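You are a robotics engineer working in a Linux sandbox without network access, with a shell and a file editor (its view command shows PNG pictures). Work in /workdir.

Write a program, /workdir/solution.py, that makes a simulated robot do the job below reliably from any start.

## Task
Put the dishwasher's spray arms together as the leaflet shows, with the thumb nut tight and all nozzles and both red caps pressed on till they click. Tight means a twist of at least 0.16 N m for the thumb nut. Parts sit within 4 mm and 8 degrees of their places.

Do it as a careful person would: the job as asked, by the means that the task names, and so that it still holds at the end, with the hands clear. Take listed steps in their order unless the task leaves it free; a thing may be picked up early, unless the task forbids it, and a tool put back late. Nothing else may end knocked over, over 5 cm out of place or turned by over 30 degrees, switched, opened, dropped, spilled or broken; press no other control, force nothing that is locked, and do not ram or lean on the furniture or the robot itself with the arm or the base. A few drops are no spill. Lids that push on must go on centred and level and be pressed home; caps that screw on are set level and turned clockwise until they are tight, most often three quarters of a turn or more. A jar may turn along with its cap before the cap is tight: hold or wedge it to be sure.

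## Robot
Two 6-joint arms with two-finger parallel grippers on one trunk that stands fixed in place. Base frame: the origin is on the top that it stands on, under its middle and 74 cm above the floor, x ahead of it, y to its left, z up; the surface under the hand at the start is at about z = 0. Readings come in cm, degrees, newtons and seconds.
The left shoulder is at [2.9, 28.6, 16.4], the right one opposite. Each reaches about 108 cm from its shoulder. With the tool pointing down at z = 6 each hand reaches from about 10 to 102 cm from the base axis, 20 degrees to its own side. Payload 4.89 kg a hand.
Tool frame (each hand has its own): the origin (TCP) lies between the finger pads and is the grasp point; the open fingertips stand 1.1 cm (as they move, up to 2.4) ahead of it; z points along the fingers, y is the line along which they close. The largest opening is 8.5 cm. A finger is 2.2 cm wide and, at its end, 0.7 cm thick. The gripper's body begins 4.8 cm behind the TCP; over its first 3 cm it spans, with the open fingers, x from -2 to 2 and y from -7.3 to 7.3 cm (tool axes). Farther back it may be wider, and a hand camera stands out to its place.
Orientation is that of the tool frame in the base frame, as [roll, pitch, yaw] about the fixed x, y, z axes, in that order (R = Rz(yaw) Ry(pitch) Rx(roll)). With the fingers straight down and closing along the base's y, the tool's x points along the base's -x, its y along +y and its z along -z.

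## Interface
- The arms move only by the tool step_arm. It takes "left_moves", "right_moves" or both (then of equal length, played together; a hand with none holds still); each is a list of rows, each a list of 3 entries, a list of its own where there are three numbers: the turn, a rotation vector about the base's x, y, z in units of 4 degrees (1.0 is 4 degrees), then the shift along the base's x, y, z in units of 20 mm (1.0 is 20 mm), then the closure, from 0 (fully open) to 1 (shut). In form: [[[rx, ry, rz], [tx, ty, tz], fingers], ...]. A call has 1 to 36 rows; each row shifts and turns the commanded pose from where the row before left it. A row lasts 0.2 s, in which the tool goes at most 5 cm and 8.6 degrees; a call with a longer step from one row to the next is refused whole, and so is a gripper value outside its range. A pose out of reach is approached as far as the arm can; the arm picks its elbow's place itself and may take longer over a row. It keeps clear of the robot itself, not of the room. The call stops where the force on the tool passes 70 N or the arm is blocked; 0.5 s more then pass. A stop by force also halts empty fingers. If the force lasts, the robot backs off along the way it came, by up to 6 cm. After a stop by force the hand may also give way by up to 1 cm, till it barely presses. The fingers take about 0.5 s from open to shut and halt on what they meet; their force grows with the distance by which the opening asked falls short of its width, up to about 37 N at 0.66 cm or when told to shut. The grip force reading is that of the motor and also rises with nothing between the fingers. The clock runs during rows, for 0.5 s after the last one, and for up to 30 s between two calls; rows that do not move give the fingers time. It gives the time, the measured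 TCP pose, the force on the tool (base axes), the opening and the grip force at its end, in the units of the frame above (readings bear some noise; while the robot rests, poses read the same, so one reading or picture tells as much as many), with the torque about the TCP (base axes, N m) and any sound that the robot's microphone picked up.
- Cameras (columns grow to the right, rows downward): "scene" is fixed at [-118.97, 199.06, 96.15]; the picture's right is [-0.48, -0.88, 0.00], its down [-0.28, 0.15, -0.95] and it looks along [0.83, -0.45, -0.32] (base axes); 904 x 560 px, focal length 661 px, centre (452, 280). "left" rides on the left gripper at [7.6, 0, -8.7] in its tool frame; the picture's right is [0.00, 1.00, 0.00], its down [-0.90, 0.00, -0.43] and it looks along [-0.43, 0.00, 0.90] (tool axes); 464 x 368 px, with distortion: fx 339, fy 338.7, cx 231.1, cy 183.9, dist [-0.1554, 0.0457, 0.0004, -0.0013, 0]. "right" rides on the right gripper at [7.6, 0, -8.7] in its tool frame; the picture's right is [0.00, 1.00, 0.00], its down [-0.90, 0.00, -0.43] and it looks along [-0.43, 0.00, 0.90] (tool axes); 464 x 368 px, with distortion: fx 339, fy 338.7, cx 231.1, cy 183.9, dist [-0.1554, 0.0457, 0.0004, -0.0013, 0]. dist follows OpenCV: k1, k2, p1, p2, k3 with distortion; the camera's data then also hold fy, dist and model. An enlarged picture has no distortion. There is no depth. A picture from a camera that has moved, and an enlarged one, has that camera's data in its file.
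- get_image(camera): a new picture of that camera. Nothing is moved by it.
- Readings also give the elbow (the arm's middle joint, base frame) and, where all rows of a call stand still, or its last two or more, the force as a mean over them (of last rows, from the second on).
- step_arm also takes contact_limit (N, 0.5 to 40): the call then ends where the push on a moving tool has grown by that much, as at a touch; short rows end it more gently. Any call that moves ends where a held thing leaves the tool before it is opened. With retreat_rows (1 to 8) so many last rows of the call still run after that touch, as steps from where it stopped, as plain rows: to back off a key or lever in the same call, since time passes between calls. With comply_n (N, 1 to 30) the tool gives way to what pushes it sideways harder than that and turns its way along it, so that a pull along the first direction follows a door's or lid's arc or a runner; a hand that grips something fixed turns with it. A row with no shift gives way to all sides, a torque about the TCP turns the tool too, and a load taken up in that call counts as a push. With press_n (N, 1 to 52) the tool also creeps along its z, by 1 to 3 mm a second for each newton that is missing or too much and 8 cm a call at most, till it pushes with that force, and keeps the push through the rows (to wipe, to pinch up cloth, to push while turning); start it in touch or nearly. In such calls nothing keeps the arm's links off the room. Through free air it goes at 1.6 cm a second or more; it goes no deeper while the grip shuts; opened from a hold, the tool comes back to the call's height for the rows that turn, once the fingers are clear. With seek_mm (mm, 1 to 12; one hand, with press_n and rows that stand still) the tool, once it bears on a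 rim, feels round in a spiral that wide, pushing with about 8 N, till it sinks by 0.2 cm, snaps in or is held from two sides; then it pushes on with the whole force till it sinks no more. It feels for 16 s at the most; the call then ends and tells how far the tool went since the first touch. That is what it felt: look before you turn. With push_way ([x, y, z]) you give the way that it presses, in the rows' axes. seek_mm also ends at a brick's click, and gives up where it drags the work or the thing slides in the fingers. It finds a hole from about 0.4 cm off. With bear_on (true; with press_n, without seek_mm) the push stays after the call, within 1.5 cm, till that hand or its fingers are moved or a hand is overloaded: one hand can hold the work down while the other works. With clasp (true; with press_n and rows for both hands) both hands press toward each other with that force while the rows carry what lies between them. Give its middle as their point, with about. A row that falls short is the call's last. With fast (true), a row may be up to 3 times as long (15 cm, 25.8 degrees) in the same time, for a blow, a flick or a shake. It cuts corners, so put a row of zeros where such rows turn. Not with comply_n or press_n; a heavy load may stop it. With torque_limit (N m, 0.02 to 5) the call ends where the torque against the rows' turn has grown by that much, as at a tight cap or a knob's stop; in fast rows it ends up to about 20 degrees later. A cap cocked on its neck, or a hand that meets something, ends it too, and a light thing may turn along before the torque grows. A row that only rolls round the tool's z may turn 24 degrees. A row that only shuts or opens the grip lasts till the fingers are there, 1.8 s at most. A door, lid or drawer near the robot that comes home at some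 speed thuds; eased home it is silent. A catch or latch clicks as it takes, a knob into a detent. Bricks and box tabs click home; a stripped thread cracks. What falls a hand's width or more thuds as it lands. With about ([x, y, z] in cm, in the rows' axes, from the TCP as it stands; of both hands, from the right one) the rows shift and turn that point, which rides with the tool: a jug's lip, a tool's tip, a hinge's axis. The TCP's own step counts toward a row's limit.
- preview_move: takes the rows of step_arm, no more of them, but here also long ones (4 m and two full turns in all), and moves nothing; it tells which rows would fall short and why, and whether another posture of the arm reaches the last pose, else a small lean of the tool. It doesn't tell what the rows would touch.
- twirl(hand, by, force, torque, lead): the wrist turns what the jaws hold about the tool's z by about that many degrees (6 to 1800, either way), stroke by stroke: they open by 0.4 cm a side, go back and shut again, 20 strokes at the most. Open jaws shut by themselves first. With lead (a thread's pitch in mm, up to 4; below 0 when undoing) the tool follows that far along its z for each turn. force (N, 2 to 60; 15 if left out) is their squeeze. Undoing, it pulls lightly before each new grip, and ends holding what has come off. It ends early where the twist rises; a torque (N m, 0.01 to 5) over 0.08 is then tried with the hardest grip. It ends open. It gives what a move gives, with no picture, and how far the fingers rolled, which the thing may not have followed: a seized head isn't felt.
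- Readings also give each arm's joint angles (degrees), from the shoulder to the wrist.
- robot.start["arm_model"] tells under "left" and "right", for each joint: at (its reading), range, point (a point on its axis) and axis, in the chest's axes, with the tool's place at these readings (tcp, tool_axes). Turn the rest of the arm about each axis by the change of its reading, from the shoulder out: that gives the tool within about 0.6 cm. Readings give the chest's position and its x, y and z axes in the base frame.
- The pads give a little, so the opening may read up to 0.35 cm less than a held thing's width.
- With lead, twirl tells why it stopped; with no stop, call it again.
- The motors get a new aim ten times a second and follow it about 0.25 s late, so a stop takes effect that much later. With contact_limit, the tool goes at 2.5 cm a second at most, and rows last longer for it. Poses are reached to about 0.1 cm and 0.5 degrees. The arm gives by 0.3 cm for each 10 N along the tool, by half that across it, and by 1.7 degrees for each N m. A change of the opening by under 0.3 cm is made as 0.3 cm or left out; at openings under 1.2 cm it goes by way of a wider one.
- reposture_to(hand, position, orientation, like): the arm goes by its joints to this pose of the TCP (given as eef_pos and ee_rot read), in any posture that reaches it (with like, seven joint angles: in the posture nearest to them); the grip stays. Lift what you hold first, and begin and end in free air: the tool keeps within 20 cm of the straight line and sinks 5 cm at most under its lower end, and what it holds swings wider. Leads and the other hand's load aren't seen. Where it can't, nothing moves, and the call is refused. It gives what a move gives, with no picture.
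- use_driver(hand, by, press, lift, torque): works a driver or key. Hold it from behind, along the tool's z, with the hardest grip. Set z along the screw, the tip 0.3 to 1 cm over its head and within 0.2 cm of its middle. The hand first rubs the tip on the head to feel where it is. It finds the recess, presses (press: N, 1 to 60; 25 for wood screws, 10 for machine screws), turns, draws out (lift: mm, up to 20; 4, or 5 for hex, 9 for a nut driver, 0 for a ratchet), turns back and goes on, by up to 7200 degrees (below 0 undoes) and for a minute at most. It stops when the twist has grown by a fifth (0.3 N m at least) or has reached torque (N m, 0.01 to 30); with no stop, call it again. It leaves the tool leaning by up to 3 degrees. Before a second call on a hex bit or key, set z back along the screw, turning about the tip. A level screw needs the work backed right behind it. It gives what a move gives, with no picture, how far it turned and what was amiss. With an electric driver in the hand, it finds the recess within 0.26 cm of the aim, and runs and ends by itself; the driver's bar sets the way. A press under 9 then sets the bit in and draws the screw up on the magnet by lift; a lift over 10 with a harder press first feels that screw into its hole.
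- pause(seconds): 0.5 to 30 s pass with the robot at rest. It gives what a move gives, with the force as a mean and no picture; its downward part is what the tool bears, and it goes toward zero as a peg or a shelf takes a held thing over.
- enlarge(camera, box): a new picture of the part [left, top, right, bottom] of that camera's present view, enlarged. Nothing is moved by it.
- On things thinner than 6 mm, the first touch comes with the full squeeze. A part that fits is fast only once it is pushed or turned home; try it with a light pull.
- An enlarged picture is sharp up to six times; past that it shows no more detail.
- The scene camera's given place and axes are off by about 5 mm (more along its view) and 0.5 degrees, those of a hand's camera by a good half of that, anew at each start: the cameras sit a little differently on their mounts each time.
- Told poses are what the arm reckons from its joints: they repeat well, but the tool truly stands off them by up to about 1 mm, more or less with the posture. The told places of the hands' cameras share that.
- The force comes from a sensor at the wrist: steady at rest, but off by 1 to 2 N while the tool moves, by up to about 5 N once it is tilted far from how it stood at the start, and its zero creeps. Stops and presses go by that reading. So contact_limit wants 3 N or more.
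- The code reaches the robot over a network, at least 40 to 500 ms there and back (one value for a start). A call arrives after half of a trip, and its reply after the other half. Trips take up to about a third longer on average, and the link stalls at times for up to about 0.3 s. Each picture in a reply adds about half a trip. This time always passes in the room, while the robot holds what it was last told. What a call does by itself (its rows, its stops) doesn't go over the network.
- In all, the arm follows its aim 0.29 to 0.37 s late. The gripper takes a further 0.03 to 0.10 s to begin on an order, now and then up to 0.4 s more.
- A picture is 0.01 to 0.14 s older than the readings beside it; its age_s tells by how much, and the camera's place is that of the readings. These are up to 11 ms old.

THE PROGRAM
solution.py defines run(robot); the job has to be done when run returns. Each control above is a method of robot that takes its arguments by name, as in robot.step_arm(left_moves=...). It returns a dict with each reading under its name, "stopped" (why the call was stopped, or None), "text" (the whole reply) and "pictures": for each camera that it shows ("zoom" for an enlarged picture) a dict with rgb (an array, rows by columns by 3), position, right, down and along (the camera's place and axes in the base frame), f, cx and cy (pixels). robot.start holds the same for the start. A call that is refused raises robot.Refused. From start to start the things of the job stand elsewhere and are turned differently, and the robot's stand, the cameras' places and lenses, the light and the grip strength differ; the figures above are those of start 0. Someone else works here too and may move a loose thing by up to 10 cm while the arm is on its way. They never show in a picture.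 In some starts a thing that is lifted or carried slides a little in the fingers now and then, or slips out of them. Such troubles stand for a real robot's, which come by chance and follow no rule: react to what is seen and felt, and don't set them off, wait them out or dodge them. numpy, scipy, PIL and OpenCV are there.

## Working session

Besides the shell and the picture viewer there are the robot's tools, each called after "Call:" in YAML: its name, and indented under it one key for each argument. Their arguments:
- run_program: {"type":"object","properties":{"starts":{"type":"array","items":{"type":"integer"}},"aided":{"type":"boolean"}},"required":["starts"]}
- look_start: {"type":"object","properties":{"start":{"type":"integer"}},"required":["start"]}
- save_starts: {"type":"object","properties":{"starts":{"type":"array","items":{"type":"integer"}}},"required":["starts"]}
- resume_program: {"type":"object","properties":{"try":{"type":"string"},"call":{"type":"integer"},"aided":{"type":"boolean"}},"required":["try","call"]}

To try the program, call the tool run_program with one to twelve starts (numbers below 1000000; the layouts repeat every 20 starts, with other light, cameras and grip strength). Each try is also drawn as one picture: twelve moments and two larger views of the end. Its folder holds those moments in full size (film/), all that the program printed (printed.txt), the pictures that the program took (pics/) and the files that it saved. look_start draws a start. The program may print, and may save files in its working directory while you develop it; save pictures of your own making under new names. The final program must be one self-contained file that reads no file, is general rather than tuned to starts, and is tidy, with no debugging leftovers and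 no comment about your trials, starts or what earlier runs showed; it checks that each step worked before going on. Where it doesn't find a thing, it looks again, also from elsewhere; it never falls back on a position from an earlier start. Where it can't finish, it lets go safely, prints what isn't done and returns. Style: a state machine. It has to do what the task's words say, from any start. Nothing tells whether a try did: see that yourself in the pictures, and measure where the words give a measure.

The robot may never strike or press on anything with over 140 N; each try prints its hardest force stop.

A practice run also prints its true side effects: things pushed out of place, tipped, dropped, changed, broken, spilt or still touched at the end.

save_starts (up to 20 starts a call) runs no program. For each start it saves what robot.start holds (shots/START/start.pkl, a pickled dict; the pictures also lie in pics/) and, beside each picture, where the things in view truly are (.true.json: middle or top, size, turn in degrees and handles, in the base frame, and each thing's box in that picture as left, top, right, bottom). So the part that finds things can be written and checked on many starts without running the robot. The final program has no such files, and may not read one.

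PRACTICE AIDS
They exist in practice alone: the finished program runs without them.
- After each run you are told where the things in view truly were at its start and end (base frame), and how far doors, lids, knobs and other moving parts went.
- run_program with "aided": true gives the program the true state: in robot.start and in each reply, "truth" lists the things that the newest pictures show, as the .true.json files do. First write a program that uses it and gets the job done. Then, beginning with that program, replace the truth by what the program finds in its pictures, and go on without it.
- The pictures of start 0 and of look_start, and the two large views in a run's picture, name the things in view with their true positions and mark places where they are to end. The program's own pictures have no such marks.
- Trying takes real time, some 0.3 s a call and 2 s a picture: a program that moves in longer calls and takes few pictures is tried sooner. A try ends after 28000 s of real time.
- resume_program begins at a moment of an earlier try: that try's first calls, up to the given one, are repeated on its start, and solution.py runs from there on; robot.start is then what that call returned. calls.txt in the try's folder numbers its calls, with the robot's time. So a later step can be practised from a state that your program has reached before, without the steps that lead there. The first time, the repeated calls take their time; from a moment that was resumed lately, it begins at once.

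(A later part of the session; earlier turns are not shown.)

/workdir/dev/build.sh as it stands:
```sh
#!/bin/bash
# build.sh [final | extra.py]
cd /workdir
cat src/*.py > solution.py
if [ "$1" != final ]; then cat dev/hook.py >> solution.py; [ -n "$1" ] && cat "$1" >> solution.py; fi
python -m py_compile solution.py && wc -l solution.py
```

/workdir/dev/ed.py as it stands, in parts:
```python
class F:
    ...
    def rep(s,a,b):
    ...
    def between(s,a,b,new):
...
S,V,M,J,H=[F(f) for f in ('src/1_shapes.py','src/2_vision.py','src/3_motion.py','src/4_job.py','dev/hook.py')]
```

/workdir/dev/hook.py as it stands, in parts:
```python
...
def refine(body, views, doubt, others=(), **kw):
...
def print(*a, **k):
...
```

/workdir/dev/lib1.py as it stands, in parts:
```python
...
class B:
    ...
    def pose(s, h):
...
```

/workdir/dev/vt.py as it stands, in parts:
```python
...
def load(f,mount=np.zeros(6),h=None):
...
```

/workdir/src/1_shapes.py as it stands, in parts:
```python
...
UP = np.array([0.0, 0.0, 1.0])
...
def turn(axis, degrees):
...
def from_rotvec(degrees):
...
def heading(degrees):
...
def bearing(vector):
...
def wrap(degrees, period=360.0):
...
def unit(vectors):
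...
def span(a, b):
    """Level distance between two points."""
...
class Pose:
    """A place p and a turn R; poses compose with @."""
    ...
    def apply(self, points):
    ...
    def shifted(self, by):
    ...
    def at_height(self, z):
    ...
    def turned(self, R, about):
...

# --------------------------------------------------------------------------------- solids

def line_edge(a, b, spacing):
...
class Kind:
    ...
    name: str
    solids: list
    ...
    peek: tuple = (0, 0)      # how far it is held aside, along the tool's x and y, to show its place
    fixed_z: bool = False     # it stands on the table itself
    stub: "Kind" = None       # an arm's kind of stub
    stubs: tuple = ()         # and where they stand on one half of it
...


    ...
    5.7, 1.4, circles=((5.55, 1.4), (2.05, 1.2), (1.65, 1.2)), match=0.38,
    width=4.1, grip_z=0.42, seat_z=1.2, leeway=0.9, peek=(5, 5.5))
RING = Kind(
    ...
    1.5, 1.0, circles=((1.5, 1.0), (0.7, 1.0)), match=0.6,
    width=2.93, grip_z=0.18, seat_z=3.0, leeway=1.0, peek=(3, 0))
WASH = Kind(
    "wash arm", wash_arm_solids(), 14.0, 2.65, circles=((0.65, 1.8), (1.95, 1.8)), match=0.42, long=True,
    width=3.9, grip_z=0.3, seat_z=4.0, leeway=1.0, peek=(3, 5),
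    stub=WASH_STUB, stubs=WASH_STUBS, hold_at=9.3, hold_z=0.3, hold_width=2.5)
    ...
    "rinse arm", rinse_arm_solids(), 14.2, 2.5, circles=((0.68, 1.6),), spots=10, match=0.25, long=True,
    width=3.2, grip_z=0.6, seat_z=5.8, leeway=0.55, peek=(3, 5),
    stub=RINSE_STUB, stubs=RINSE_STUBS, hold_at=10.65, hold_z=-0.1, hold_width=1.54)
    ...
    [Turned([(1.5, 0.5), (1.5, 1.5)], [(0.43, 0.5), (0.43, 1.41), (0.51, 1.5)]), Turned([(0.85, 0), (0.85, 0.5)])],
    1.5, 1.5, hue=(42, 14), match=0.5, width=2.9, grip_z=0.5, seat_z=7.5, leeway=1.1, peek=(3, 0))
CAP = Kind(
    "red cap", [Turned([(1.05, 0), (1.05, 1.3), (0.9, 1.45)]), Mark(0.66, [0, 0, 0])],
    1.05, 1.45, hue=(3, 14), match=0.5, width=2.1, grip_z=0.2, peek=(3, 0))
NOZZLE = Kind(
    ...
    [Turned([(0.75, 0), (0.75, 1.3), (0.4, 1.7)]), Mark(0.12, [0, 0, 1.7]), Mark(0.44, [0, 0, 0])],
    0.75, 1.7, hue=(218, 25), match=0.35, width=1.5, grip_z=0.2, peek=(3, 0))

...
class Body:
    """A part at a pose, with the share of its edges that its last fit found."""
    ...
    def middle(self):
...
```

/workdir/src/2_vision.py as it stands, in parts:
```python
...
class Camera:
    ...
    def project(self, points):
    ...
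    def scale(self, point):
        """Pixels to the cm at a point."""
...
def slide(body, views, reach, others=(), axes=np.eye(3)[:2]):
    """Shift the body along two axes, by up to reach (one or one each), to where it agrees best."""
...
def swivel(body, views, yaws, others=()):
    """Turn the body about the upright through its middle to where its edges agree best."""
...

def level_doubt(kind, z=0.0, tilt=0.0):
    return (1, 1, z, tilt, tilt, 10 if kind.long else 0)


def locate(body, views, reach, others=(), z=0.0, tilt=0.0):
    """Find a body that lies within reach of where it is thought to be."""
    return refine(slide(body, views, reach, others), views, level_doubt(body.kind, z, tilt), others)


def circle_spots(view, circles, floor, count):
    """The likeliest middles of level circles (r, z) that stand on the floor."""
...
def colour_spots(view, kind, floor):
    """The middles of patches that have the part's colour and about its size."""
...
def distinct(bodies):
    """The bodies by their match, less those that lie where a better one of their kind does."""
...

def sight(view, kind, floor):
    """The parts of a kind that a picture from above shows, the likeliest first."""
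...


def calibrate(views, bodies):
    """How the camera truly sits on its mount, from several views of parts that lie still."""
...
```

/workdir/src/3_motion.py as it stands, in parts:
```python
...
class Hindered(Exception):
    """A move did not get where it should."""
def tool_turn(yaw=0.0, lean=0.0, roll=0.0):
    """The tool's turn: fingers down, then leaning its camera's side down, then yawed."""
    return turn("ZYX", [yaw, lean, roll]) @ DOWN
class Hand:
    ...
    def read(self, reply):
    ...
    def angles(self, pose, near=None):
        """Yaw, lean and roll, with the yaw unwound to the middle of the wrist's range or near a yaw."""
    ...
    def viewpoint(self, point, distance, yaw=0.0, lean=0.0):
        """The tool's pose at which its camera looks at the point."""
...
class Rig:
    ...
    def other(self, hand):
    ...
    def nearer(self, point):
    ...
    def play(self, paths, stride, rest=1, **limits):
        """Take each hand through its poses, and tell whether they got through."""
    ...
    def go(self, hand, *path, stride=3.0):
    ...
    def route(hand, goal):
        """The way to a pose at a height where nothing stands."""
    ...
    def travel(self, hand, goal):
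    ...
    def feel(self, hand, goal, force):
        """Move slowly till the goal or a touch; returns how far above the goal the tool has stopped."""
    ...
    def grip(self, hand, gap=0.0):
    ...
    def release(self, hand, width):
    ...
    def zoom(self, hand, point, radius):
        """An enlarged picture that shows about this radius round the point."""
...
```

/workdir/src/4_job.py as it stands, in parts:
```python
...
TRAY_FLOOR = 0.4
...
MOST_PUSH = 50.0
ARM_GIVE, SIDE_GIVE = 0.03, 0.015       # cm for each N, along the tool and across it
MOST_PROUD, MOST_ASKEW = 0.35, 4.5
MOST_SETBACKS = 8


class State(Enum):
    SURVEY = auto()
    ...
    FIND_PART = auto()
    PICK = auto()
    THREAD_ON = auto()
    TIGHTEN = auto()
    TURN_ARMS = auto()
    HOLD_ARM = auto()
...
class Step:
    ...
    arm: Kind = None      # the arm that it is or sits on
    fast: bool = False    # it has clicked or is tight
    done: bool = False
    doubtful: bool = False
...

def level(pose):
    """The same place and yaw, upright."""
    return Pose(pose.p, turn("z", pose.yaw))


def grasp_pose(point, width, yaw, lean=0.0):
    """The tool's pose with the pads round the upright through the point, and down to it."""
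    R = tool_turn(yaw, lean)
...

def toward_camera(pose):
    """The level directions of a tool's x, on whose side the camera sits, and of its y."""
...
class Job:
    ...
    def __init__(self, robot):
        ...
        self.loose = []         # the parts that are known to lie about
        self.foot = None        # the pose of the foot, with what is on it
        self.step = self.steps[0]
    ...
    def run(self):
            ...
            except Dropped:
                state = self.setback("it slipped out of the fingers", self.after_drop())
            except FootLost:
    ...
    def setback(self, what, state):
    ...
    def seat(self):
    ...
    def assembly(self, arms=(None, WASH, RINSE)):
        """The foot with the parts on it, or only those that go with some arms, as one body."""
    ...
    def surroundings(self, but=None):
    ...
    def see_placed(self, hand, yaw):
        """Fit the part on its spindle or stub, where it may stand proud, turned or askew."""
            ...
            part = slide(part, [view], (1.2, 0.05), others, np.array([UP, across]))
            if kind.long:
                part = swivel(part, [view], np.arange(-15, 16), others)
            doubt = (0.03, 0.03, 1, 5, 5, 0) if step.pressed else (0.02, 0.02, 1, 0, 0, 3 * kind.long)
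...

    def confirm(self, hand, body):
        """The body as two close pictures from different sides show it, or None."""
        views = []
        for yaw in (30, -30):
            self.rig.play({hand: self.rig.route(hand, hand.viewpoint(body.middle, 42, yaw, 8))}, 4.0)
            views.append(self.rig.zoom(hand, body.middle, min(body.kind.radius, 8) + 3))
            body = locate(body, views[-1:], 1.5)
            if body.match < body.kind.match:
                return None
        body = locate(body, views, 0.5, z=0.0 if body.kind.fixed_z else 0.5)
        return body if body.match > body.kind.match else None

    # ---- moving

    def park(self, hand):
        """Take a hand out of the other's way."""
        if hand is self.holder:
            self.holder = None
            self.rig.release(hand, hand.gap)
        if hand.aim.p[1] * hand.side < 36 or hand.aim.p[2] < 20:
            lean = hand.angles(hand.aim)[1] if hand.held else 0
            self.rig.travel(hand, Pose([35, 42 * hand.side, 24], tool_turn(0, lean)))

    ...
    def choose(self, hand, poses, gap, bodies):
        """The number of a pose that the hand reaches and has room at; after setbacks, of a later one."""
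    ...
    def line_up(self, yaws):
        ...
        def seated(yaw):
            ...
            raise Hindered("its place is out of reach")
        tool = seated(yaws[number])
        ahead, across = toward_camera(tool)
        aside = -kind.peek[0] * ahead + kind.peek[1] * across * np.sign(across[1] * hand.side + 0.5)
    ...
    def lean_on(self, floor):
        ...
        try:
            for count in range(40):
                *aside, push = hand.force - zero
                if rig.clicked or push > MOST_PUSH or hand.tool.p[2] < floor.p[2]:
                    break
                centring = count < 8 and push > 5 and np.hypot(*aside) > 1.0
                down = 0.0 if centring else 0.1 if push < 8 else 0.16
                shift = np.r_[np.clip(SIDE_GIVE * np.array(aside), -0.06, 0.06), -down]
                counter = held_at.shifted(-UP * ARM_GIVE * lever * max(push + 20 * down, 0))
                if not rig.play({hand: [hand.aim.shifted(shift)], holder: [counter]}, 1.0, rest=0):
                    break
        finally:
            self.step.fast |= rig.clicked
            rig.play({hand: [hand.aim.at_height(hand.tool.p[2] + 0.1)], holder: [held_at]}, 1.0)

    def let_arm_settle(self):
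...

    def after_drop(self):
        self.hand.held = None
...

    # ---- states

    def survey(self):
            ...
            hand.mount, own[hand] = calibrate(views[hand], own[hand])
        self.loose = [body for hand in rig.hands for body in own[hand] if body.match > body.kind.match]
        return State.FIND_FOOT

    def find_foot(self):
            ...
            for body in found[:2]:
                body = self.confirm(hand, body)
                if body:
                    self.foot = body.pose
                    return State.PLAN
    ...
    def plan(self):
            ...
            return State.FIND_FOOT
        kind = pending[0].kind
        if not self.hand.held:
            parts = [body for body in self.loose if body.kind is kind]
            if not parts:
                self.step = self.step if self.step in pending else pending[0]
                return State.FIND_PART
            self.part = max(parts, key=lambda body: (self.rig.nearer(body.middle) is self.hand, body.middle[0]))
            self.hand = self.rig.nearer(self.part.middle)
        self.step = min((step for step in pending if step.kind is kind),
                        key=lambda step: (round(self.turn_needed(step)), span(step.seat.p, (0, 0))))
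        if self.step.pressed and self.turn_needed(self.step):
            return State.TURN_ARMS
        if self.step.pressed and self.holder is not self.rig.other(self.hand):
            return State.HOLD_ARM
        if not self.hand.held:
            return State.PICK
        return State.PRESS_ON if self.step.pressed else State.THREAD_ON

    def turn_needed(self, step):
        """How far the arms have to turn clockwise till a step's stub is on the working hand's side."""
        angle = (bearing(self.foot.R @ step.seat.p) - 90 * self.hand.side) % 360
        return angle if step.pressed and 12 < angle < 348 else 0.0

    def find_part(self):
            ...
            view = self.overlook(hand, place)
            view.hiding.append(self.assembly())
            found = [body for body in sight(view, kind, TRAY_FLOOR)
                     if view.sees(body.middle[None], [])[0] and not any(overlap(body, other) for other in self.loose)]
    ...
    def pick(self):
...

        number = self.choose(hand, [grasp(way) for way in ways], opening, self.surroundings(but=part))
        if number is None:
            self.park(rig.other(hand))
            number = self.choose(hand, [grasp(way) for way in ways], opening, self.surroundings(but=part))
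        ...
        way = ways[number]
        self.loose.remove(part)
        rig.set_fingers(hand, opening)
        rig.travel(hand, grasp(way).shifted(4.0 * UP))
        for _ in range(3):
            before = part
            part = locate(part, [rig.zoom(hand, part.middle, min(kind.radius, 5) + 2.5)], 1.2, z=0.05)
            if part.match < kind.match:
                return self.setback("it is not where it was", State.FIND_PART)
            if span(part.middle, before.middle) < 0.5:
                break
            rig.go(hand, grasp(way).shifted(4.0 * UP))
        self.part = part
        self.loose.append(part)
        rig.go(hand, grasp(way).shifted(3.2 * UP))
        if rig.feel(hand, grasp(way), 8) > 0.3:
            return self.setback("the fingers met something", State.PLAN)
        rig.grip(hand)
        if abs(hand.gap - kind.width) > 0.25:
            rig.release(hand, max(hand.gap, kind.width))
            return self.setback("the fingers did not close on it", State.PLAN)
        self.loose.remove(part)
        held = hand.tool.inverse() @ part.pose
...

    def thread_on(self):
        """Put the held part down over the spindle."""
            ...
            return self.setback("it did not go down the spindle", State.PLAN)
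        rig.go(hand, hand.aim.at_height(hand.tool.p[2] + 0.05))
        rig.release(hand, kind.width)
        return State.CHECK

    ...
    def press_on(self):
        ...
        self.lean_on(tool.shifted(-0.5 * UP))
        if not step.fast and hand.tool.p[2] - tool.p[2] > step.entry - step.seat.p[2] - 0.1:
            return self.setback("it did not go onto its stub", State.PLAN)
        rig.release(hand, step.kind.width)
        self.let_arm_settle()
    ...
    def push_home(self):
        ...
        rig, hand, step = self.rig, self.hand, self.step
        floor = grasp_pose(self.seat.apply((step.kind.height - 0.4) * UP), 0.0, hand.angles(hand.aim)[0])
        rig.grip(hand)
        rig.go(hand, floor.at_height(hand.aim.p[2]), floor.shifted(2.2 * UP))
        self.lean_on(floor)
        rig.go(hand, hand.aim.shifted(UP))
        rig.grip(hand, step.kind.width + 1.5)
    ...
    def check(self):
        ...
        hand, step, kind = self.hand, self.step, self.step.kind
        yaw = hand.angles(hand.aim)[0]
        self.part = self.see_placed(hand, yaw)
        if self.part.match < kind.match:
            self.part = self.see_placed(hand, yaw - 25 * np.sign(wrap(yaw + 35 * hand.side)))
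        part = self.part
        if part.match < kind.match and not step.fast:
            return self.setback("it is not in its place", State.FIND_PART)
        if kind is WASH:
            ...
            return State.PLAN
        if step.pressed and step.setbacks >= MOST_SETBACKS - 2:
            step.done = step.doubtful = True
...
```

```bash
cd /workdir && for r in 015_start40 016_start45; do grep -n "slipped" -B8 -A8 runs/$r/log.txt | cut -c1-230; echo; done; grep -h -A4 "== PICK" runs/01[5-8]*/log.txt | grep "    fit" | python -c "
import sys,re,collections
d=collections.defaultdict(list)
for l in sys.stdin:
    m=re.search(r'fit \S+ (.*?) \[.* m ([\d.]+)',l); d[m.group(1)].append(float(m.group(2)))
for k,v in d.items(): print(k,len(v),sorted(v)[:12],max(v))"
```

```text
26-== PICK filter screen left call 19 t 36.0 cpu 11
27-  #20 40.8  r [ 34.98 -42.14  23.99] [-0.  0.  0.] F[ 0.  -0.4  0.6] g8.51  
28-  #22 43.6  l [44.14 40.25  7.12] [-0.1  0.  -0. ] F[-0.1  0.3  0.3] g5.62  
29-    fit [23] filter screen [44.08 40.34  0.36] yaw 0.0 tilt 0.0 moved [ 0.04 -0.02 -0.04] m 0.69 err [-0.02 -0.06 -0.04] tilt 0
30-  #24 45.3  l [44.14 40.33  6.2 ] [-0.1  0.  -0. ] F[0.  0.1 0.2] g5.62  
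31-  #25 47.7  l [44.16 40.34  3.04] [-0.1  0.  -0. ] F[-0.4  0.4  0.1] g5.62 {'contact_limit': 8} 
32-  #26 49.6  l [44.16 40.33  3.05] [-0.1  0.  -0. ] F[-0.3 -0.1  0.4] g4.07  
33-  #27 51.8  l [44.1  40.31 14.02] [ 0.  -0.1 -0. ] F[-0.3  0.2 -0.5] g0.00  ['stopped in row 7 (left hand): the held thing left the tool; the commanded pose is now the measured one']
34:!! filter screen: it slipped out of the fingers
35-== FIND_PART filter screen left call 27 t 51.8 cpu 12
36-  #28 54.6  l [47.45 40.34 33.01] [ 0.  25.7 -0.1] F[ 0.  -0.6 -0.7] g0.00  
37-    sight 29 filter screen [([43.9, 41.2], 0.5)]
38-  #30 57.4  l [38.58 38.15 31.67] [29.9  8.  -0.1] F[ 0.7 -0.3 -0.1] g0.00  
39-    fit [31] filter screen [44.02 41.27  0.4 ] yaw 0.0 tilt 0.0 moved [0.01 0.01 0.  ] m 0.69 err [-0.08 -0.03  0.  ] tilt 0
40-  #32 60.4  l [38.67 44.24 31.62] [-29.9   7.9   0.2] F[ 0.1 -0.5 -0.5] g0.00  
41-    fit [33] filter screen [44.05 41.25  0.4 ] yaw 0.0 tilt 0.0 moved [ 0.03 -0.03  0.  ] m 0.70 err [-0.05 -0.05  0.  ] tilt 0
42-    fit [31, 33] filter screen [44.04 41.26  0.36] yaw 0.0 tilt 0.0 moved [ 0.05  0.02 -0.04] m 0.68 err [-0.06 -0.04 -0.04] tilt 0

25-== PICK filter screen left call 19 t 36.7 cpu 10
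26-  #20 41.2  r [ 35.06 -41.96  24.04] [-0.2  0.2 -0.2] F[0.  0.4 1.1] g8.51  
27-  #22 44.4  l [47.89 39.23  7.06] [-0.1  0.1 -0.1] F[0.2 0.1 0.3] g5.64  
28-    fit [23] filter screen [47.99 39.18  0.31] yaw 0.0 tilt 0.0 moved [ 0.04 -0.03 -0.09] m 0.78 err [ 0.09 -0.02 -0.09] tilt 0
29-  #24 46.1  l [48.02 39.23  6.19] [-0.1  0.1 -0.1] F[-0.2  0.1  0.4] g5.64  
30-  #25 48.6  l [48.02 39.23  3.02] [-0.1  0.1 -0.1] F[0.1 0.3 0.3] g5.64 {'contact_limit': 8} 
31-  #26 50.1  l [48.03 39.24  3.03] [-0.2  0.  -0.1] F[0.  0.3 0. ] g4.19  
32-  #27 52.1  l [47.98 39.24 14.  ] [-0.1  0.  -0. ] F[-0.1  0.4 -0.4] g0.00  ['stopped in row 7 (left hand): the held thing left the tool; the commanded pose is now the measured one']
33:!! filter screen: it slipped out of the fingers
34-== FIND_PART filter screen left call 27 t 52.1 cpu 10
35-  #28 54.9  l [51.3  39.17 32.95] [-0.2 25.4 -0.1] F[-0.8  0.3  0.1] g0.00  
36-    sight 29 filter screen [([47.8, 39.3], 0.52)]
37-  #30 57.8  l [42.45 36.17 31.61] [30.   8.  -0.3] F[-0.4 -0.5  0.8] g0.00  
38-    fit [31] filter screen [47.93 39.36  0.4 ] yaw 0.0 tilt 0.0 moved [-0.    0.01  0.  ] m 0.73 err [ 0.03 -0.04  0.  ] tilt 0
39-  #32 61.0  l [42.6  42.42 31.69] [-30.1   7.9  -0.1] F[-0.4  0.1 -0.3] g0.00  
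40-    fit [33] filter screen [47.95 39.34  0.4 ] yaw 0.0 tilt 0.0 moved [ 0.02 -0.02  0.  ] m 0.75 err [ 0.05 -0.06  0.  ] tilt 0
41-    fit [31, 33] filter screen [47.94 39.35  0.4 ] yaw 0.0 tilt 0.0 moved [-0.01  0.01 -0.  ] m 0.74 err [ 0.04 -0.05 -0.  ] tilt 0

filter screen 23 [0.09, 0.68, 0.69, 0.69, 0.7, 0.72, 0.72, 0.73, 0.74, 0.75, 0.77, 0.78] 0.81
bearing ring 21 [0.01, 0.82, 0.82, 0.83, 0.83, 0.84, 0.84, 0.84, 0.84, 0.85, 0.85, 0.85] 0.95
wash arm 21 [0.25, 0.64, 0.69, 0.73, 0.73, 0.73, 0.75, 0.76, 0.77, 0.78, 0.78, 0.78] 0.85
rinse arm 22 [0.26, 0.3, 0.31, 0.38, 0.44, 0.51, 0.6, 0.6, 0.62, 0.64, 0.65, 0.67] 0.74
thumb nut 19 [0.65, 0.67, 0.7, 0.73, 0.73, 0.74, 0.76, 0.76, 0.77, 0.78, 0.8, 0.81] 0.86
red cap 28 [0.71, 0.74, 0.75, 0.75, 0.75, 0.76, 0.77, 0.77, 0.77, 0.79, 0.8, 0.8] 0.89
nozzle 91 [0.1, 0.8, 0.81, 0.82, 0.82, 0.82, 0.83, 0.83, 0.84, 0.84, 0.84, 0.84] 0.96
```

```bash
cd /workdir && python dev/press.py 'runs/018_start6[137]' -v | grep -A1 -E "NO|PUSH_HOME" | cut -c1-520 | head -60; grep -h "mount" runs/018*/log.txt | grep -o "('rins[^)]*)" | tr '\n' ' '; grep -h -A4 "== PICK rinse" runs/018*/log.txt | grep "    fit" | grep -o " m [0-9.]*" | tr '\n' ' '
```

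```text
  PRESS_ON n 400 y-42 l22 n19 z0 11.12 max 34 NO gave 0.11 0.10 stub m 0.84 | tilt 1.0 proud 0.37 m 0.86 err [0.12 0.06 0.02] tilt 1 
       11.12:2(-0,0)/1 11.05:4(-0,0)/3 11.04:5(0,0)/5 10.98:8(-1,0)/5 10.93:11(0,-0)/6 10.91:15(-3,1)/10 10.91:16(-2,0)/10 10.91:15(-1,0)/10 10.90:18(0,0)/12 10.76:20(-2,1)/13 10.71:23(-1,0)/15 10.66:26(-0,0)/18 10.56:28(-1,0)/20 10.48:29(0,-0)/20 10.37:30(-1,0)/22 10.15:30(1,0)/22 10.08:31(-1,0)/22 9.99:34(0,0)/22 10.08:0(3,-0)/2
  PUSH_HOME  430 y-42 l0 n17 z0 11.98 max 36 snap gave 0.10 -0.07 stub m  | tilt 0.1 proud -0.11 m 0.90 err [ 0.19  0.01 -0.16] tilt 0 ['nozzle: it needed another push']
       11.98:4(-0,-0)/3 11.96:6(-1,-0)/3 11.95:9(-2,-0)/6 11.95:8(-1,-0)/5 11.95:9(0,-1)/5 11.95:9(-0,-0)/5 11.94:11(-0,-1)/8 11.94:11(-0,-1)/8 11.93:16(-1,2)/10 11.92:19(-2,-1)/13 11.92:21(-1,2)/15 11.88:25(-1,-2)/16 11.84:29(-2,1)/20 11.81:33(-1,0)/22 11.77:36(-1,0)/25 11.46:31(-1,0)/26* 11.58:1(-0,0)/2
--
  PRESS_ON n 246 y97 l0 n23 z0 10.80 max 30 NO gave 0.01 -0.09 stub m 0.71 | tilt 0.7 proud 0.28 m 0.83 err [-0.07  0.03 -0.07] tilt 0 
       10.80:2(-1,-1)/1 10.78:5(0,-1)/2 10.78:5(-1,1)/3 10.78:6(1,-1)/3 10.78:6(1,-1)/3 10.78:6(-1,1)/3 10.78:5(-1,2)/3 10.78:5(1,-1)/3 10.74:7(-0,-1)/3 10.69:9(0,1)/4 10.68:13(-1,-1)/7 10.66:18(-0,-1)/7 10.58:18(-0,-1)/9 10.48:23(-1,-2)/10 10.44:25(1,-1)/12 10.40:27(-1,-2)/12 10.29:29(0,-2)/12 10.23:29(0,1)/12 10.08:29(-0,1)/15 9.90:30(0,0)/13 9.72:29(0,0)/15 9.55:28(0,0)/12 9.61:-3(3,7)/1
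  PUSH_HOME  280 y97 l-0 n17 z0 11.94 max 33 snap gave -0.04 0.06 stub m  | tilt 0.4 proud -0.00 m 0.85 err [-0.05 -0.   -0.06] tilt 0 ['nozzle: it needed another push']
       11.94:2(-1,-0)/1 11.93:5(-1,-1)/3 11.93:5(-1,-0)/3 11.93:6(-1,-1)/3 11.93:5(-1,-1)/3 11.94:5(0,-1)/3 11.93:8(0,-2)/4 11.92:7(-2,1)/4 11.92:10(-1,-2)/4 11.91:12(-1,-0)/6 11.89:17(-2,-1)/7 11.89:20(-2,-1)/9 11.87:26(-3,-2)/10 11.86:28(-2,-1)/12 11.84:33(-2,-2)/12 11.51:28(1,-0)/14* 11.62:-0(0,1)/1
--
  PRESS_ON n 323 y96 l-0 n22 z0 10.80 max 30 NO gave -0.05 0.01 stub m 0.67 | tilt 3.4 proud 0.22 m 0.88 err [-0.03  0.15 -0.13] tilt 3 
       10.80:1(1,-1)/1 10.80:3(0,-1)/3 10.79:5(0,-1)/6 10.74:6(0,-1)/6 10.72:7(-0,-1)/8 10.72:7(0,-1)/8 10.72:7(-0,-1)/8 10.71:7(-0,1)/8 10.66:9(-1,-1)/8 10.65:12(0,1)/14 10.62:17(-1,-2)/17 10.59:20(-1,1)/21 10.46:20(-2,-0)/23 10.41:23(-2,-1)/24 10.32:25(-3,-1)/27 10.29:27(-2,-2)/28 10.18:30(-2,-2)/29 10.04:30(-1,-2)/29 9.85:30(-2,-1)/29 9.73:30(-1,1)/29 9.49:30(-1,-1)/29 9.60:-2(2,5)/-0
  PUSH_HOME  356 y96 l-0 n16 z0 11.98 max 31 snap gave -0.17 -0.04 stub m  | tilt 3.4 proud 0.00 m 0.86 err [ 0.03  0.1  -0.05] tilt 3 ['nozzle: it needed another push']
       11.98:3(-0,0)/3 11.97:5(-1,0)/6 11.96:8(0,-0)/8 11.95:11(-1,-1)/11 11.94:11(0,-1)/11 11.92:14(0,-1)/13 11.87:18(-0,-2)/16 11.87:17(0,-2)/16 11.85:20(-1,0)/22 11.82:23(-1,-2)/24 11.75:26(-1,-1)/27 11.66:29(-1,-2)/29 11.61:30(-1,-0)/29 11.53:31(-1,-1)/29 11.19:29(-1,-3)/27* 11.29:1(0,0)/0
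  PRESS_ON n 406 y93 l-0 n23 z0 10.77 max 30 NO gave -0.01 -0.06 stub m 0.60 | tilt 1.0 proud 0.21 m 0.81 err [ 0.02  0.18 -0.14] tilt 0 
       10.77:-1(0,-0)/0 10.76:2(-0,-0)/1 10.76:5(-1,-1)/3 10.74:7(-1,-2)/4 10.73:7(-1,-1)/4 10.73:6(1,2)/3 10.77:7(-1,-1)/3 10.77:7(1,2)/3 10.74:9(-1,-2)/3 10.73:11(-0,0)/6 10.67:14(-1,-2)/6 10.64:18(-1,-1)/8 10.56:19(-1,-0)/8 10.52:22(-0,-1)/9 10.45:25(-2,-1)/11 10.44:28(-1,-2)/12 10.35:29(-1,0)/13 10.22:30(-2,1)/13 10.03:28(0,-1)/13 9.89:29(-1,0)/13 9.75:29(1,1)/13 9.52:29(-1,-2)/13 9.60:-6(4,4)/0
  PUSH_HOME  440 y93 l0 n16 z0 11.97 max 32 snap gave -0.01 -0.04 stub m  | tilt 0.4 proud -0.00 m 0.83 err [ 0.02  0.08 -0.05] tilt 0 ['nozzle: it needed another push']
       11.97:4(-2,-0)/2 11.96:6(0,-1)/3 11.97:6(-0,-1)/3 11.95:8(-1,1)/4 11.96:9(0,-1)/3 11.96:11(-0,-1)/6 11.95:11(0,1)/6 11.95:11(0,1)/6 11.94:16(-1,-2)/6 11.94:20(-2,-2)/9 11.92:23(-2,-1)/9 11.92:25(-1,-1)/11 11.90:30(-1,-1)/12 11.90:32(-1,-1)/14 11.55:29(-1,0)/14* 11.66:1(-1,-0)/0
--
  PRESS_ON n 507 y-42 l12 n22 z0 10.97 max 30 NO gave 0.13 -0.05 stub m 0.79 | tilt 2.5 proud 0.37 m 0.92 err [-0.    0.07  0.02] tilt 2 
       10.97:0(0,-0)/0 10.95:3(0,-1)/3 10.93:5(-0,-1)/6 10.92:8(-1,-1)/9 10.91:8(-1,-1)/9 10.91:8(-1,-1)/8 10.90:8(1,2)/8 10.93:6(0,-1)/8 10.91:8(1,-1)/8 10.87:10(-1,2)/11 10.82:15(-1,-2)/15 10.79:18(-1,1)/19 10.78:21(-1,-2)/22 10.62:22(-2,-2)/24 10.53:24(-2,-0)/25 10.51:26(-1,-0)/26 10.44:29(-3,-1)/29 10.32:29(-1,-4)/29 10.16:30(-1,-1)/29 10.01:30(-2,-1)/29 9.87:30(0,-0)/29 10.00:-2(5,3)/0
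  PUSH_HOME  540 y-42 l0 n18 z0 11.97 max 32 snap gave 0.02 0.06 stub m  | tilt 1.5 proud -0.01 m 0.90 err [ 0.02  0.02 -0.06] tilt 1 ['nozzle: it needed another push']
       11.97:3(0,-1)/3 11.94:5(-0,1)/6 11.95:6(-0,-1)/6 11.95:6(-0,-1)/6 11.94:7(1,0)/6 11.94:6(0,-1)/6 11.92:8(-1,-1)/9 11.93:8(0,2)/9 11.92:10(-0,-1)/12 11.88:14(-0,-1)/14 11.85:17(-0,2)/18 11.83:20(-0,-2)/22 11.80:24(-1,0)/25 11.76:26(-1,-0)/28 11.72:28(-1,0)/29 11.67:32(-1,-0)/29 11.33:28(-2,-2)/29* 11.49:-0(0,-1)/0
('rins', [37.55, -26.53], 0.47) ('rins', [32.54, -36.55], 0.47) ('rins', [37.4, -31.57], 0.51) ('rins', [32.5, -36.58], 0.49) ('rins', [32.48, -26.59], 0.51) ('rins', [37.52, -31.71], 0.38) ('rins', [37.45, -26.55], 0.51) ('rins', [37.49, -31.51], 0.49) ('rins', [37.49, -26.47], 0.51) ('rins', [32.39, -36.49], 0.54) ('rins', [37.53, -31.52], 0.54) ('rins', [32.53, -36.31], 0.33)  m 0.31  m 0.26  m 0.30  m 0.72  m 0.60  m 0.74  m 0.70  m 0.70  m 0.60  m 0.69  m 0.67  m 0.71  m 0.73  m 0.44 
```

```bash
cd /workdir && cat dev/ed.py dev/res.sh dev/offl.py dev/show.py dev/tr.py; python - <<'E'
import pickle
d=pickle.load(open('runs/018_start62/v0002.pkl','rb'))
for t in d['truth']: print(t)
E
```

```text
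class F:
    def __init__(s,f): s.f='/workdir/'+f; s.s=open(s.f).read()
    def rep(s,a,b):
        assert s.s.count(a)==1,(a,s.s.count(a)); s.s=s.s.replace(a,b); open(s.f,'w').write(s.s)
    def between(s,a,b,new):
        assert s.s.count(a)==1,(a,s.s.count(a)); i=s.s.index(a); j=s.s.index(b,i+len(a)); s.s=s.s[:i]+new+s.s[j:]; open(s.f,'w').write(s.s)
S,V,M,J,H=[F(f) for f in ('src/1_shapes.py','src/2_vision.py','src/3_motion.py','src/4_job.py','dev/hook.py')]
#!/bin/bash
# res.sh run call [stop-expression]   builds a solution.py that resumes the job saved at that call
cd /workdir
python -c "
import base64,sys
print('_RESUME = %r' % base64.b64encode(open('runs/$1/job%04d.pkl'%$2,'rb').read()))
print('def _STOP(job, name): return ${3:-False}')" > /tmp/res.py
dev/build.sh /tmp/res.py
exec(open('/workdir/dev/vt.py').read())
def loadjob(run,n):
    C={c.__name__:c for c in (Job,Rig,Hand,Step,Body,Pose,Camera)}
    class U(pickle.Unpickler):
        def persistent_load(s,i): return None if i=='R' else KINDS[i[1:]] if i[0]=='K' else C[i[1:]]
    return U(open('%s/job%04d.pkl'%(run,n),'rb')).load()
# show.py run cols scale n1 n2 ...   pictures with their recorded fits
exec(open('/workdir/dev/vt.py').read())
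run=sys.argv[1]; ims=[]; F=fits(run)
for n in map(int,sys.argv[4:]):
    v=rv(run,n); f=[x for x in F if x['views']==[n]]
    ims.append(overlay(v,[deser(x['after']) for x in f],float(sys.argv[3]),[deser(o) for x in f[:1] for o in x['others']] if len(f)==1 else (),'%d %s'%(n,v.d['state'])))
sheet(ims,int(sys.argv[2]))
# tr.py run name-substring n1 n2...  (truth)
import pickle,sys,glob
fs=['%s/v%04d.pkl'%(sys.argv[1],int(n)) for n in sys.argv[3:]] or sorted(glob.glob(sys.argv[1]+'/v*.pkl'))
for f in fs:
    d=pickle.load(open(f,'rb'))
    print(f[-8:-4],d['state'],[(t['name'][-6:],t['centre'],t['tilt']) for t in d['truth'] if any(s in t['name'] for s in sys.argv[2].split(',')) and t['centre'][2]>3])
{'name': 'spindle foot', 'centre': [27.5, -15.4, 4.6], 'size': [12.0, 12.0, 9.1], 'yaw': 162.0, 'tilt': 0, 'foot_top_z': [0.0, 9.1]}
{'name': 'filter screen', 'centre': [44.3, 35.4, 1.1], 'size': [11.0, 11.0, 1.4], 'yaw': -91.0, 'tilt': 0, 'foot_top_z': [0.4, 1.8]}
{'name': 'bearing ring', 'centre': [33.4, 38.1, 0.9], 'size': [2.9, 2.9, 1.0], 'yaw': -91.0, 'tilt': 0, 'foot_top_z': [0.4, 1.4]}
{'name': 'wash arm', 'centre': [37.0, 23.5, 1.7], 'size': [28.0, 3.9, 2.6], 'yaw': -1.0, 'tilt': 0, 'foot_top_z': [0.4, 3.1]}
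{'name': 'rinse arm', 'centre': [37.5, -31.5, 1.7], 'size': [3.2, 28.2, 2.5], 'yaw': -90.0, 'tilt': 0, 'foot_top_z': [0.4, 2.9]}
{'name': 'thumb nut', 'centre': [47.5, -43.0, 1.2], 'size': [2.9, 2.9, 1.5], 'yaw': 0.0, 'tilt': 0, 'foot_top_z': [0.4, 1.9]}
{'name': 'flushing cap', 'centre': [26.4, 38.8, 1.1], 'size': [2.1, 2.1, 1.4], 'yaw': -1.0, 'tilt': 0, 'foot_top_z': [0.4, 1.9]}
{'name': 'flushing cap', 'centre': [26.2, 31.8, 1.1], 'size': [2.1, 2.1, 1.4], 'yaw': -1.0, 'tilt': 0, 'foot_top_z': [0.4, 1.9]}
{'name': 'right wash arm tray', 'centre': [37.5, -39.5, 0.7], 'size': [26.5, 32.5, 1.4], 'yaw': -90.0, 'tilt': 0, 'foot_top_z': [0.0, 1.4]}
{'name': 'left wash arm tray', 'centre': [37.2, 31.0, 0.7], 'size': [26.5, 32.5, 1.4], 'yaw': -91.0, 'tilt': 0, 'foot_top_z': [0.0, 1.4]}
```

```bash
cd /workdir && cp -r src /tmp/src_018 && cat > /tmp/e1.py <<'E'
exec(open('/workdir/dev/ed.py').read())
S.rep('''    fixed_z: bool = False     # it stands on the table itself
''','''    rests: tuple = (0,)       # the tilts near which it may come to rest after a fall
    fixed_z: bool = False     # it stands on the table itself
''')
S.rep("leeway=0.9, peek=(5, 5.5))","leeway=0.9, peek=(5, 5.5), rests=(0, 12))")
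S.rep("leeway=1.0, peek=(3, 0))","leeway=1.0, peek=(3, 0), rests=(0, 25))")
S.rep("seat_z=4.0, leeway=1.0, peek=(3, 5),","seat_z=4.0, leeway=1.0, peek=(3, 5), rests=(0, 8),")
S.rep("seat_z=5.8, leeway=0.55, peek=(3, 5),","seat_z=5.8, leeway=0.55, peek=(3, 5), rests=(0, 8),")
S.rep("match=0.5, width=2.9, grip_z=0.5, seat_z=7.5, leeway=1.1, peek=(3, 0))","match=0.5,\n    width=2.9, grip_z=0.5, seat_z=7.5, leeway=1.1, peek=(3, 0), rests=(0, 35, 90, 180))")
S.rep("width=2.1, grip_z=0.2, peek=(3, 0))","width=2.1, grip_z=0.2, peek=(3, 0), rests=(0, 90, 180))")
S.rep("width=1.5, grip_z=0.2, peek=(3, 0))","width=1.5, grip_z=0.2, peek=(3, 0), rests=(0, 90, 180))")
V.rep('''def level_doubt(kind, z=0.0, tilt=0.0):
    return (1, 1, z, tilt, tilt, 10 if kind.long else 0)


def locate(body, views, reach, others=(), z=0.0, tilt=0.0):
    """Find a body that lies within reach of where it is thought to be."""
    return refine(slide(body, views, reach, others), views, level_doubt(body.kind, z, tilt), others)
''','''def locate(body, views, reach, others=(), z=0.0):
    """Find a body that lies within reach of where it is thought to be."""
    return refine(slide(body, views, reach, others), views, (1, 1, z, 0, 0, 10 * body.kind.long), others)


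def recognise(body, views, others):
    """Find in two views a part that may lie on its side, upside down or on top of something."""
    fits = []
    for tilt in body.kind.rests:
        for way in range(0, 360, 45) if tilt % 180 else [0]:
            guess = Body(body.kind, body.pose.turned(from_rotvec(tilt * heading(way)), body.middle))
            guess = slide(guess, views[:1], 2.5, others)
            ray = unit(guess.middle - views[0].pose.p)
            guess = slide(guess, views[1:], (6, 0.1), others, np.array([ray, unit(np.cross(ray, heading(90)))]))
            fits.append(refine(guess, views, (1, 1, 1, 8, 8, 8), others, reaches=(9, 7, 5, 4, 3, 2, 2)))
    best = max(fits, key=lambda fit: fit.match)
    return best if best.pose.tilt > 3 else refine(Body(best.kind, level(best.pose)), views, (1, 1, 1, 0, 0, 8), others)
''')
V.between('def sight(view, kind, floor):','def calibrate','''def guesses(view, kind, floor):
    """What may be parts of a kind in a picture from above, the likeliest first."""
    spots = colour_spots(view, kind, floor) if kind.hue else circle_spots(view, kind.circles, floor, kind.spots)
    bodies = [Body(kind, Pose([spot[0], spot[1], floor])) for spot in spots]
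    if kind.long:
        bodies = [swivel(body, [view], np.arange(0, 180, 2)) for body in bodies]
        bodies = [slide(body, [view], (13, 1), axes=body.pose.R.T[:2]) for body in bodies]
        bodies = [swivel(body, [view], np.arange(-7, 8)) for body in bodies]
    return distinct(locate(body, [view], 0.5) for body in bodies)


def sight(view, kind, floor):
    """The parts of a kind that a picture shows upright on a floor."""
    return [body for body in guesses(view, kind, floor) if body.match > kind.match]


''')
J.between('def level(pose):','def grasp_pose','')
S.rep('''# --------------------------------------------------------------------------------- solids
''','''def level(pose):
    """The same place and yaw, upright."""
    return Pose(pose.p, turn("z", pose.yaw))


# --------------------------------------------------------------------------------- solids
''')
M.rep('"""The tool\'s turn: fingers down, then leaning its camera\'s side down, then yawed."""','"""The tool\'s turn: fingers down, then leaning so that its camera\'s side rises, then yawed."""')

J.rep('''MOST_PROUD, MOST_ASKEW = 0.35, 4.5
MOST_SETBACKS = 8
''','''MOST_PROUD, MOST_ASKEW = 0.35, 4.5
TIPPED = 40.0           # a part with more tilt than this has to be turned over
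TIPPING_LEAN = -30.0    # it is taken at this lean, and put down at up to 90 degrees more
MOST_SETBACKS = 10
''')
J.rep('''    PICK = auto()
''','''    PICK = auto()
    LET_GO = auto()
    TURN_OVER = auto()
''')
J.rep('''    fast: bool = False    # it has clicked or is tight
''','''    yaw: float = 0.0      # the tool's, as it brought the part
    placed: bool = False  # the part has left the fingers there
    fast: bool = False    # it has clicked or is tight
''')
J.rep('''        self.foot = None        # the pose''','''        self.flats = []         # the places on the trays where parts lay at first
        self.foot = None        # the pose''')
J.rep('self.setback("it slipped out of the fingers", self.after_drop())','self.setback("it slipped out of the fingers", State.LET_GO)')
J.between('''    def confirm(self, hand, body):''','''    # ---- moving''','''    def confirm(self, hand, body):
        """The body as two close pictures from different sides show it, or None."""
        views = []
        for yaw in (40, -40):
            self.rig.play({hand: self.rig.route(hand, hand.viewpoint(body.middle, 36, yaw, 8))}, 4.0)
            views.append(self.rig.zoom(hand, body.middle, min(body.kind.radius, 10) + 3.5))
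        if body.kind.fixed_z:
            body = locate(locate(body, views[:1], 1.5), views, 0.5)
        else:
            body = recognise(body, views, [self.assembly()])
        return body if body.match > body.kind.match else None

    def strays(self, view, kind):
        """What may be parts of a kind in a picture, other than the things whose places are known."""
        known = [body.middle for body in self.loose] + [self.foot.apply(z * UP) for z in (1, 3)]
        known += [(self.foot @ step.seat).apply(UP) for step in self.steps if step.done and step.kind is kind]
        floors = [TRAY_FLOOR] if kind.hue else [TRAY_FLOOR, 2.0, 4.0]
        found = distinct(body for floor in floors for body in guesses(view, kind, floor))
        return [body for body in found if (kind.hue or body.match > 0.6 * kind.match)
                and all(span(view.project(body.middle), view.project(point)) > 1.2 * view.scale(point) for point in known)]

''')
J.rep('''        tool = seated(yaws[number])
        ahead, across''','''        step.yaw = yaws[number]
        tool = seated(step.yaw)
        ahead, across''')
J.rep('''        tool = seated(yaws[number])
        rig.go''','''        tool = seated(step.yaw)
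        rig.go''')
J.rep('''        try:
            for count in range(40):
                *aside, push = hand.force - zero
                if rig.clicked or push > MOST_PUSH or hand.tool.p[2] < floor.p[2]:
                    break
                centring = count < 8 and push > 5 and np.hypot(*aside) > 1.0
                down = 0.0 if centring else 0.1 if push < 8 else 0.16
                shift = np.r_[np.clip(SIDE_GIVE * np.array(aside), -0.06, 0.06), -down]
                counter = held_at.shifted(-UP * ARM_GIVE * lever * max(push + 20 * down, 0))
                if not rig.play({hand: [hand.aim.shifted(shift)], holder: [counter]}, 1.0, rest=0):
                    break
        finally:
            self.step.fast |= rig.clicked
            rig.play(''','''        try:
            for count in range(45):
                *aside, push = hand.force - zero
                if rig.clicked or push > MOST_PUSH or hand.tool.p[2] < floor.p[2]:
                    break
                centring = count < 8 and push > 5 and np.hypot(*aside) > 1.0
                down = 0.0 if centring else 0.1 if push < 8 else 0.16
                shift = np.r_[np.clip(SIDE_GIVE * np.array(aside), -0.06, 0.06), -down]
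                counter = held_at.shifted(-UP * ARM_GIVE * lever * max(push + 20 * down, 0))
                if not rig.play({hand: [hand.aim.shifted(shift)], holder: [counter]}, 1.0, rest=0):
                    break
        finally:
            rig.play(''')
J.between('''    def after_drop(self):''','''    # ---- states''','')
J.rep('''if body.match > body.kind.match]
        return State.FIND_FOOT''','''if body.match > body.kind.match]
        self.flats = [body.pose.p for body in sorted(self.loose, key=lambda body: -body.kind.width)]
        return State.FIND_FOOT''')
J.between('''        kind = pending[0].kind
''','''    def turn_needed''','''        kind = pending[0].kind
        if self.step.done or not self.step.placed:
            parts = [body for body in self.loose if body.kind is kind]
            if parts and not self.hand.held:
                self.part = max(parts, key=lambda body: (self.rig.nearer(body.middle) is self.hand, body.middle[0]))
                self.hand = self.rig.nearer(self.part.middle)
            self.step = min((step for step in pending if step.kind is kind),
                            key=lambda step: (round(self.turn_needed(step)), span(step.seat.p, (0, 0))))
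            if not (parts or self.hand.held):
                return State.FIND_PART
            if self.part.pose.tilt > TIPPED:
                return State.TURN_OVER if self.hand.held else State.PICK
        if self.step.pressed and self.turn_needed(self.step):
            return State.TURN_ARMS
        if self.step.pressed and self.holder is not self.rig.other(self.hand):
            return State.HOLD_ARM
        if self.step.placed:
            return State.CHECK
        if not self.hand.held:
            return State.PICK
        return State.PRESS_ON if self.step.pressed else State.THREAD_ON

''')
J.between('''            view.hiding.append(self.assembly())
''','''                body = self.confirm(hand, body)
                if body:
                    self.loose''','''            for body in self.strays(view, kind)[:3]:
''')
J.between('''        if kind.long:
            ways =''','''        number = self.choose(hand, [grasp(way) for way in ways], opening, self.surroundings(but=part))
        if number is None:
            self.park''','''        ways = ways_to_take(part)

        def grasp(way):
            return taking(part, *way)

''')
J.rep('''def toward_camera(pose):''','''def ways_to_take(part):
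    """The yaws, leans and shifts along the pads at which a part may be gripped, the best first."""
    yaws, leans = (0, 30, -30, 60, -60, 90, -90), (0, 12, 22)
    if part.kind.long:
        return [(wrap(part.pose.yaw, 180) + flip - part.pose.yaw, lean, 0) for flip in (0, 180) for lean in (0, 12)]
    if part.pose.tilt > 180 - TIPPED:
        yaws, leans = yaws + (130, -130), (TIPPING_LEAN,)
    elif part.pose.tilt > TIPPED:
        yaws, leans = (bearing(-part.pose.R[:, 2]),), (TIPPING_LEAN, TIPPING_LEAN + 15)
    return [(yaw, lean, shift) for shift in (0, 0.55, -0.55) for yaw in yaws for lean in leans]


def taking(part, yaw, lean, shift):
    """The tool's pose for one of the ways to take a part."""
    kind, axis = part.kind, part.pose.R[:, 2]
    if part.pose.tilt > TIPPED:
        depth = abs(axis[2]) * kind.height / 2 + np.hypot(*axis[:2]) * kind.radius
        return grasp_pose(part.middle + (0.2 - depth) * UP + shift * heading(yaw), kind.width, yaw, lean)
    yaw += part.pose.yaw * kind.long
    point = part.pose.apply(kind.grip_z * UP)
    tilting = from_rotvec(part.pose.tilt * unit(np.cross(UP, axis)))
    return grasp_pose(point + shift * heading(yaw), kind.width, yaw, lean).turned(tilting, point)


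def toward_camera(pose):''')
J.between('''        for _ in range(3):
            before = part''','''        self.loose.remove(part)
        held =''','''        for _ in range(3):
            before = part
            view = rig.zoom(hand, part.middle, min(kind.radius, 5) + 2.5)
            part = locate(part, [view], 2.5 if kind.long else 1.2, [self.assembly()], z=0.05)
            if part.match < max(kind.match, 0.7 * self.part.match):
                return self.setback("it is not where it was", State.FIND_PART)
            if span(part.middle, before.middle) < 0.5:
                break
            rig.go(hand, grasp(way).shifted(4.0 * UP))
        self.part = part
        rig.go(hand, grasp(way).shifted(3.2 * UP))
        if rig.feel(hand, grasp(way), 8) > 0.3:
            return self.setback("the fingers met something", State.FIND_PART)
        rig.grip(hand)
        if abs(hand.gap - kind.width) > 0.25:
            rig.release(hand, max(hand.gap, kind.width))
            return self.setback("the fingers did not close on it", State.FIND_PART)
''')
J.rep('''        self.loose.remove(part)
        held =''','''        held =''')
J.rep('''    def thread_on(self):''','''    def let_go(self):
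        """Open the fingers, which may have shut on something else once the part had left them."""
        hand, step = self.hand, self.step
        self.rig.release(hand, step.kind.width)
        self.part = Body(step.kind, Pose(hand.tool.p).at_height(TRAY_FLOOR))
        step.placed = span(hand.tool.p, self.seat.p) < 2.5
        return State.PLAN if step.placed else State.FIND_PART

    def turn_over(self):
        """Turn the held part toward upright by up to a quarter turn, and put it down on a tray."""
        rig, hand, kind = self.rig, self.hand, self.step.kind
        self.park(rig.other(hand))
        lean = hand.angles(hand.aim)[1] + min(self.part.pose.tilt, 90)
        ways = [(flat, yaw * hand.side) for flat in self.flats if rig.nearer(flat) is hand for yaw in (-90, -135, 90)]
        poses = [grasp_pose(flat, kind.width, yaw, lean) for flat, yaw in ways]
        number = self.choose(hand, poses, kind.width + 1.1, self.surroundings())
        if number is None:
            raise Hindered("there is no room to turn it over")
        rig.travel(hand, poses[number].shifted(2 * UP))
        rig.feel(hand, poses[number].shifted(0.05 * UP), 3)
        self.part = Body(kind, Pose(ways[number][0]))
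        rig.release(hand, kind.width)
        return self.setback("it had to be turned over", State.FIND_PART)

    def thread_on(self):''')
J.rep('''        rig.go(hand, hand.aim.at_height(hand.tool.p[2] + 0.05))
        rig.release''','''        rig.go(hand, hand.aim.at_height(hand.tool.p[2] + 0.05))
        self.step.placed = True
        rig.release''')
J.rep('''        if not step.fast and hand.tool.p[2] - tool.p[2] > step.entry - step.seat.p[2] - 0.1:
            return self.setback("it did not go onto its stub", State.PLAN)
''','''        if not rig.clicked and hand.tool.p[2] - tool.p[2] > step.entry - step.seat.p[2] - 0.1:
            return self.setback("it did not go onto its stub", State.PLAN)
        step.placed = True
''')
J.rep('''        floor = grasp_pose(self.seat.apply((step.kind.height - 0.4) * UP), 0.0, hand.angles(hand.aim)[0])
        rig.grip(hand)
        rig.go(hand, floor.at_height(hand.aim.p[2]), floor.shifted(2.2 * UP))
        self.lean_on(floor)
''','''        home = grasp_pose(self.seat.apply(step.kind.height * UP), 0.0, hand.angles(hand.aim)[0])
        rig.grip(hand)
        rig.go(hand, home.at_height(hand.aim.p[2]), home.shifted(1.8 * UP))
        self.lean_on(home.shifted(-min(0.6 + 0.2 * step.setbacks, 1.4) * UP))
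''')
J.rep('''        yaw = hand.angles(hand.aim)[0]
        self.part = self.see_placed(hand, yaw)
        if self.part.match < kind.match:
            self.part = self.see_placed(hand, yaw - 25 * np.sign(wrap(yaw + 35 * hand.side)))
        part = self.part
        if part.match < kind.match and not step.fast:
            return''','''        step.fast |= step.pressed and self.rig.clicked
        self.rig.clicked = False
        self.part = self.see_placed(hand, step.yaw)
        if self.part.match < kind.match:
            self.part = self.see_placed(hand, step.yaw - 25 * np.sign(wrap(step.yaw + 35 * hand.side)))
        part = self.part
        if part.match < kind.match and not step.fast:
            step.placed = False
            return''')
J.rep('''        self.loose.append(part)
        return self.setback("it has not gone''','''        step.placed = False
        self.loose.append(part)
        return self.setback("it has not gone''')
J.rep("step.setbacks >= MOST_SETBACKS - 2:","step.setbacks >= MOST_SETBACKS - 1:")
E
python /tmp/e1.py && dev/build.sh && sed -n '/def pick/,/def let_go/p' src/4_job.py; sed -n '/def find_part/,/def pick/p' src/4_job.py
```

```text
1665 solution.py
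    def pick(self):
        """Look at the part from close by, and take it."""
        rig, hand, part = self.rig, self.hand, self.part
        kind, opening = part.kind, part.kind.width + 1.5
        if self.holder is not rig.other(hand):
            self.park(rig.other(hand))
        ways = ways_to_take(part)

        def grasp(way):
            return taking(part, *way)

        number = self.choose(hand, [grasp(way) for way in ways], opening, self.surroundings(but=part))
        if number is None:
            self.park(rig.other(hand))
            number = self.choose(hand, [grasp(way) for way in ways], opening, self.surroundings(but=part))
        if number is None:
            raise Hindered("it lies out of reach")
        way = ways[number]
        self.loose.remove(part)
        rig.set_fingers(hand, opening)
        rig.travel(hand, grasp(way).shifted(4.0 * UP))
        for _ in range(3):
            before = part
            view = rig.zoom(hand, part.middle, min(kind.radius, 5) + 2.5)
            part = locate(part, [view], 2.5 if kind.long else 1.2, [self.assembly()], z=0.05)
            if part.match < max(kind.match, 0.7 * self.part.match):
                return self.setback("it is not where it was", State.FIND_PART)
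            if span(part.middle, before.middle) < 0.5:
                break
            rig.go(hand, grasp(way).shifted(4.0 * UP))
        self.part = part
        rig.go(hand, grasp(way).shifted(3.2 * UP))
        if rig.feel(hand, grasp(way), 8) > 0.3:
            return self.setback("the fingers met something", State.FIND_PART)
        rig.grip(hand)
        if abs(hand.gap - kind.width) > 0.25:
            rig.release(hand, max(hand.gap, kind.width))
            return self.setback("the fingers did not close on it", State.FIND_PART)
        held = hand.tool.inverse() @ part.pose
        hand.held = Body(kind, held.shifted([0, -held.p[1], 0]))
        rig.go(hand, hand.aim.at_height(TRAVEL_Z), stride=2.0)
        return State.PLAN

    def let_go(self):
    def find_part(self):
        """Look for a part that is not where it was, first near there."""
        kind = self.step.kind
        near = self.part.middle if self.part else LOOKOUTS[0]
        for hand in self.rig.hands:
            if hand is self.holder:
                self.park(hand)
        for place in [near] + sorted(LOOKOUTS, key=lambda place: span(place, near)):
            hand = self.rig.nearer(place)
            view = self.overlook(hand, place)
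            for body in self.strays(view, kind)[:3]:
                body = self.confirm(hand, body)
                if body:
                    self.loose.append(body)
                    return State.PLAN
        return self.setback("it is nowhere to be seen", State.FINISH)

    def pick(self):
```

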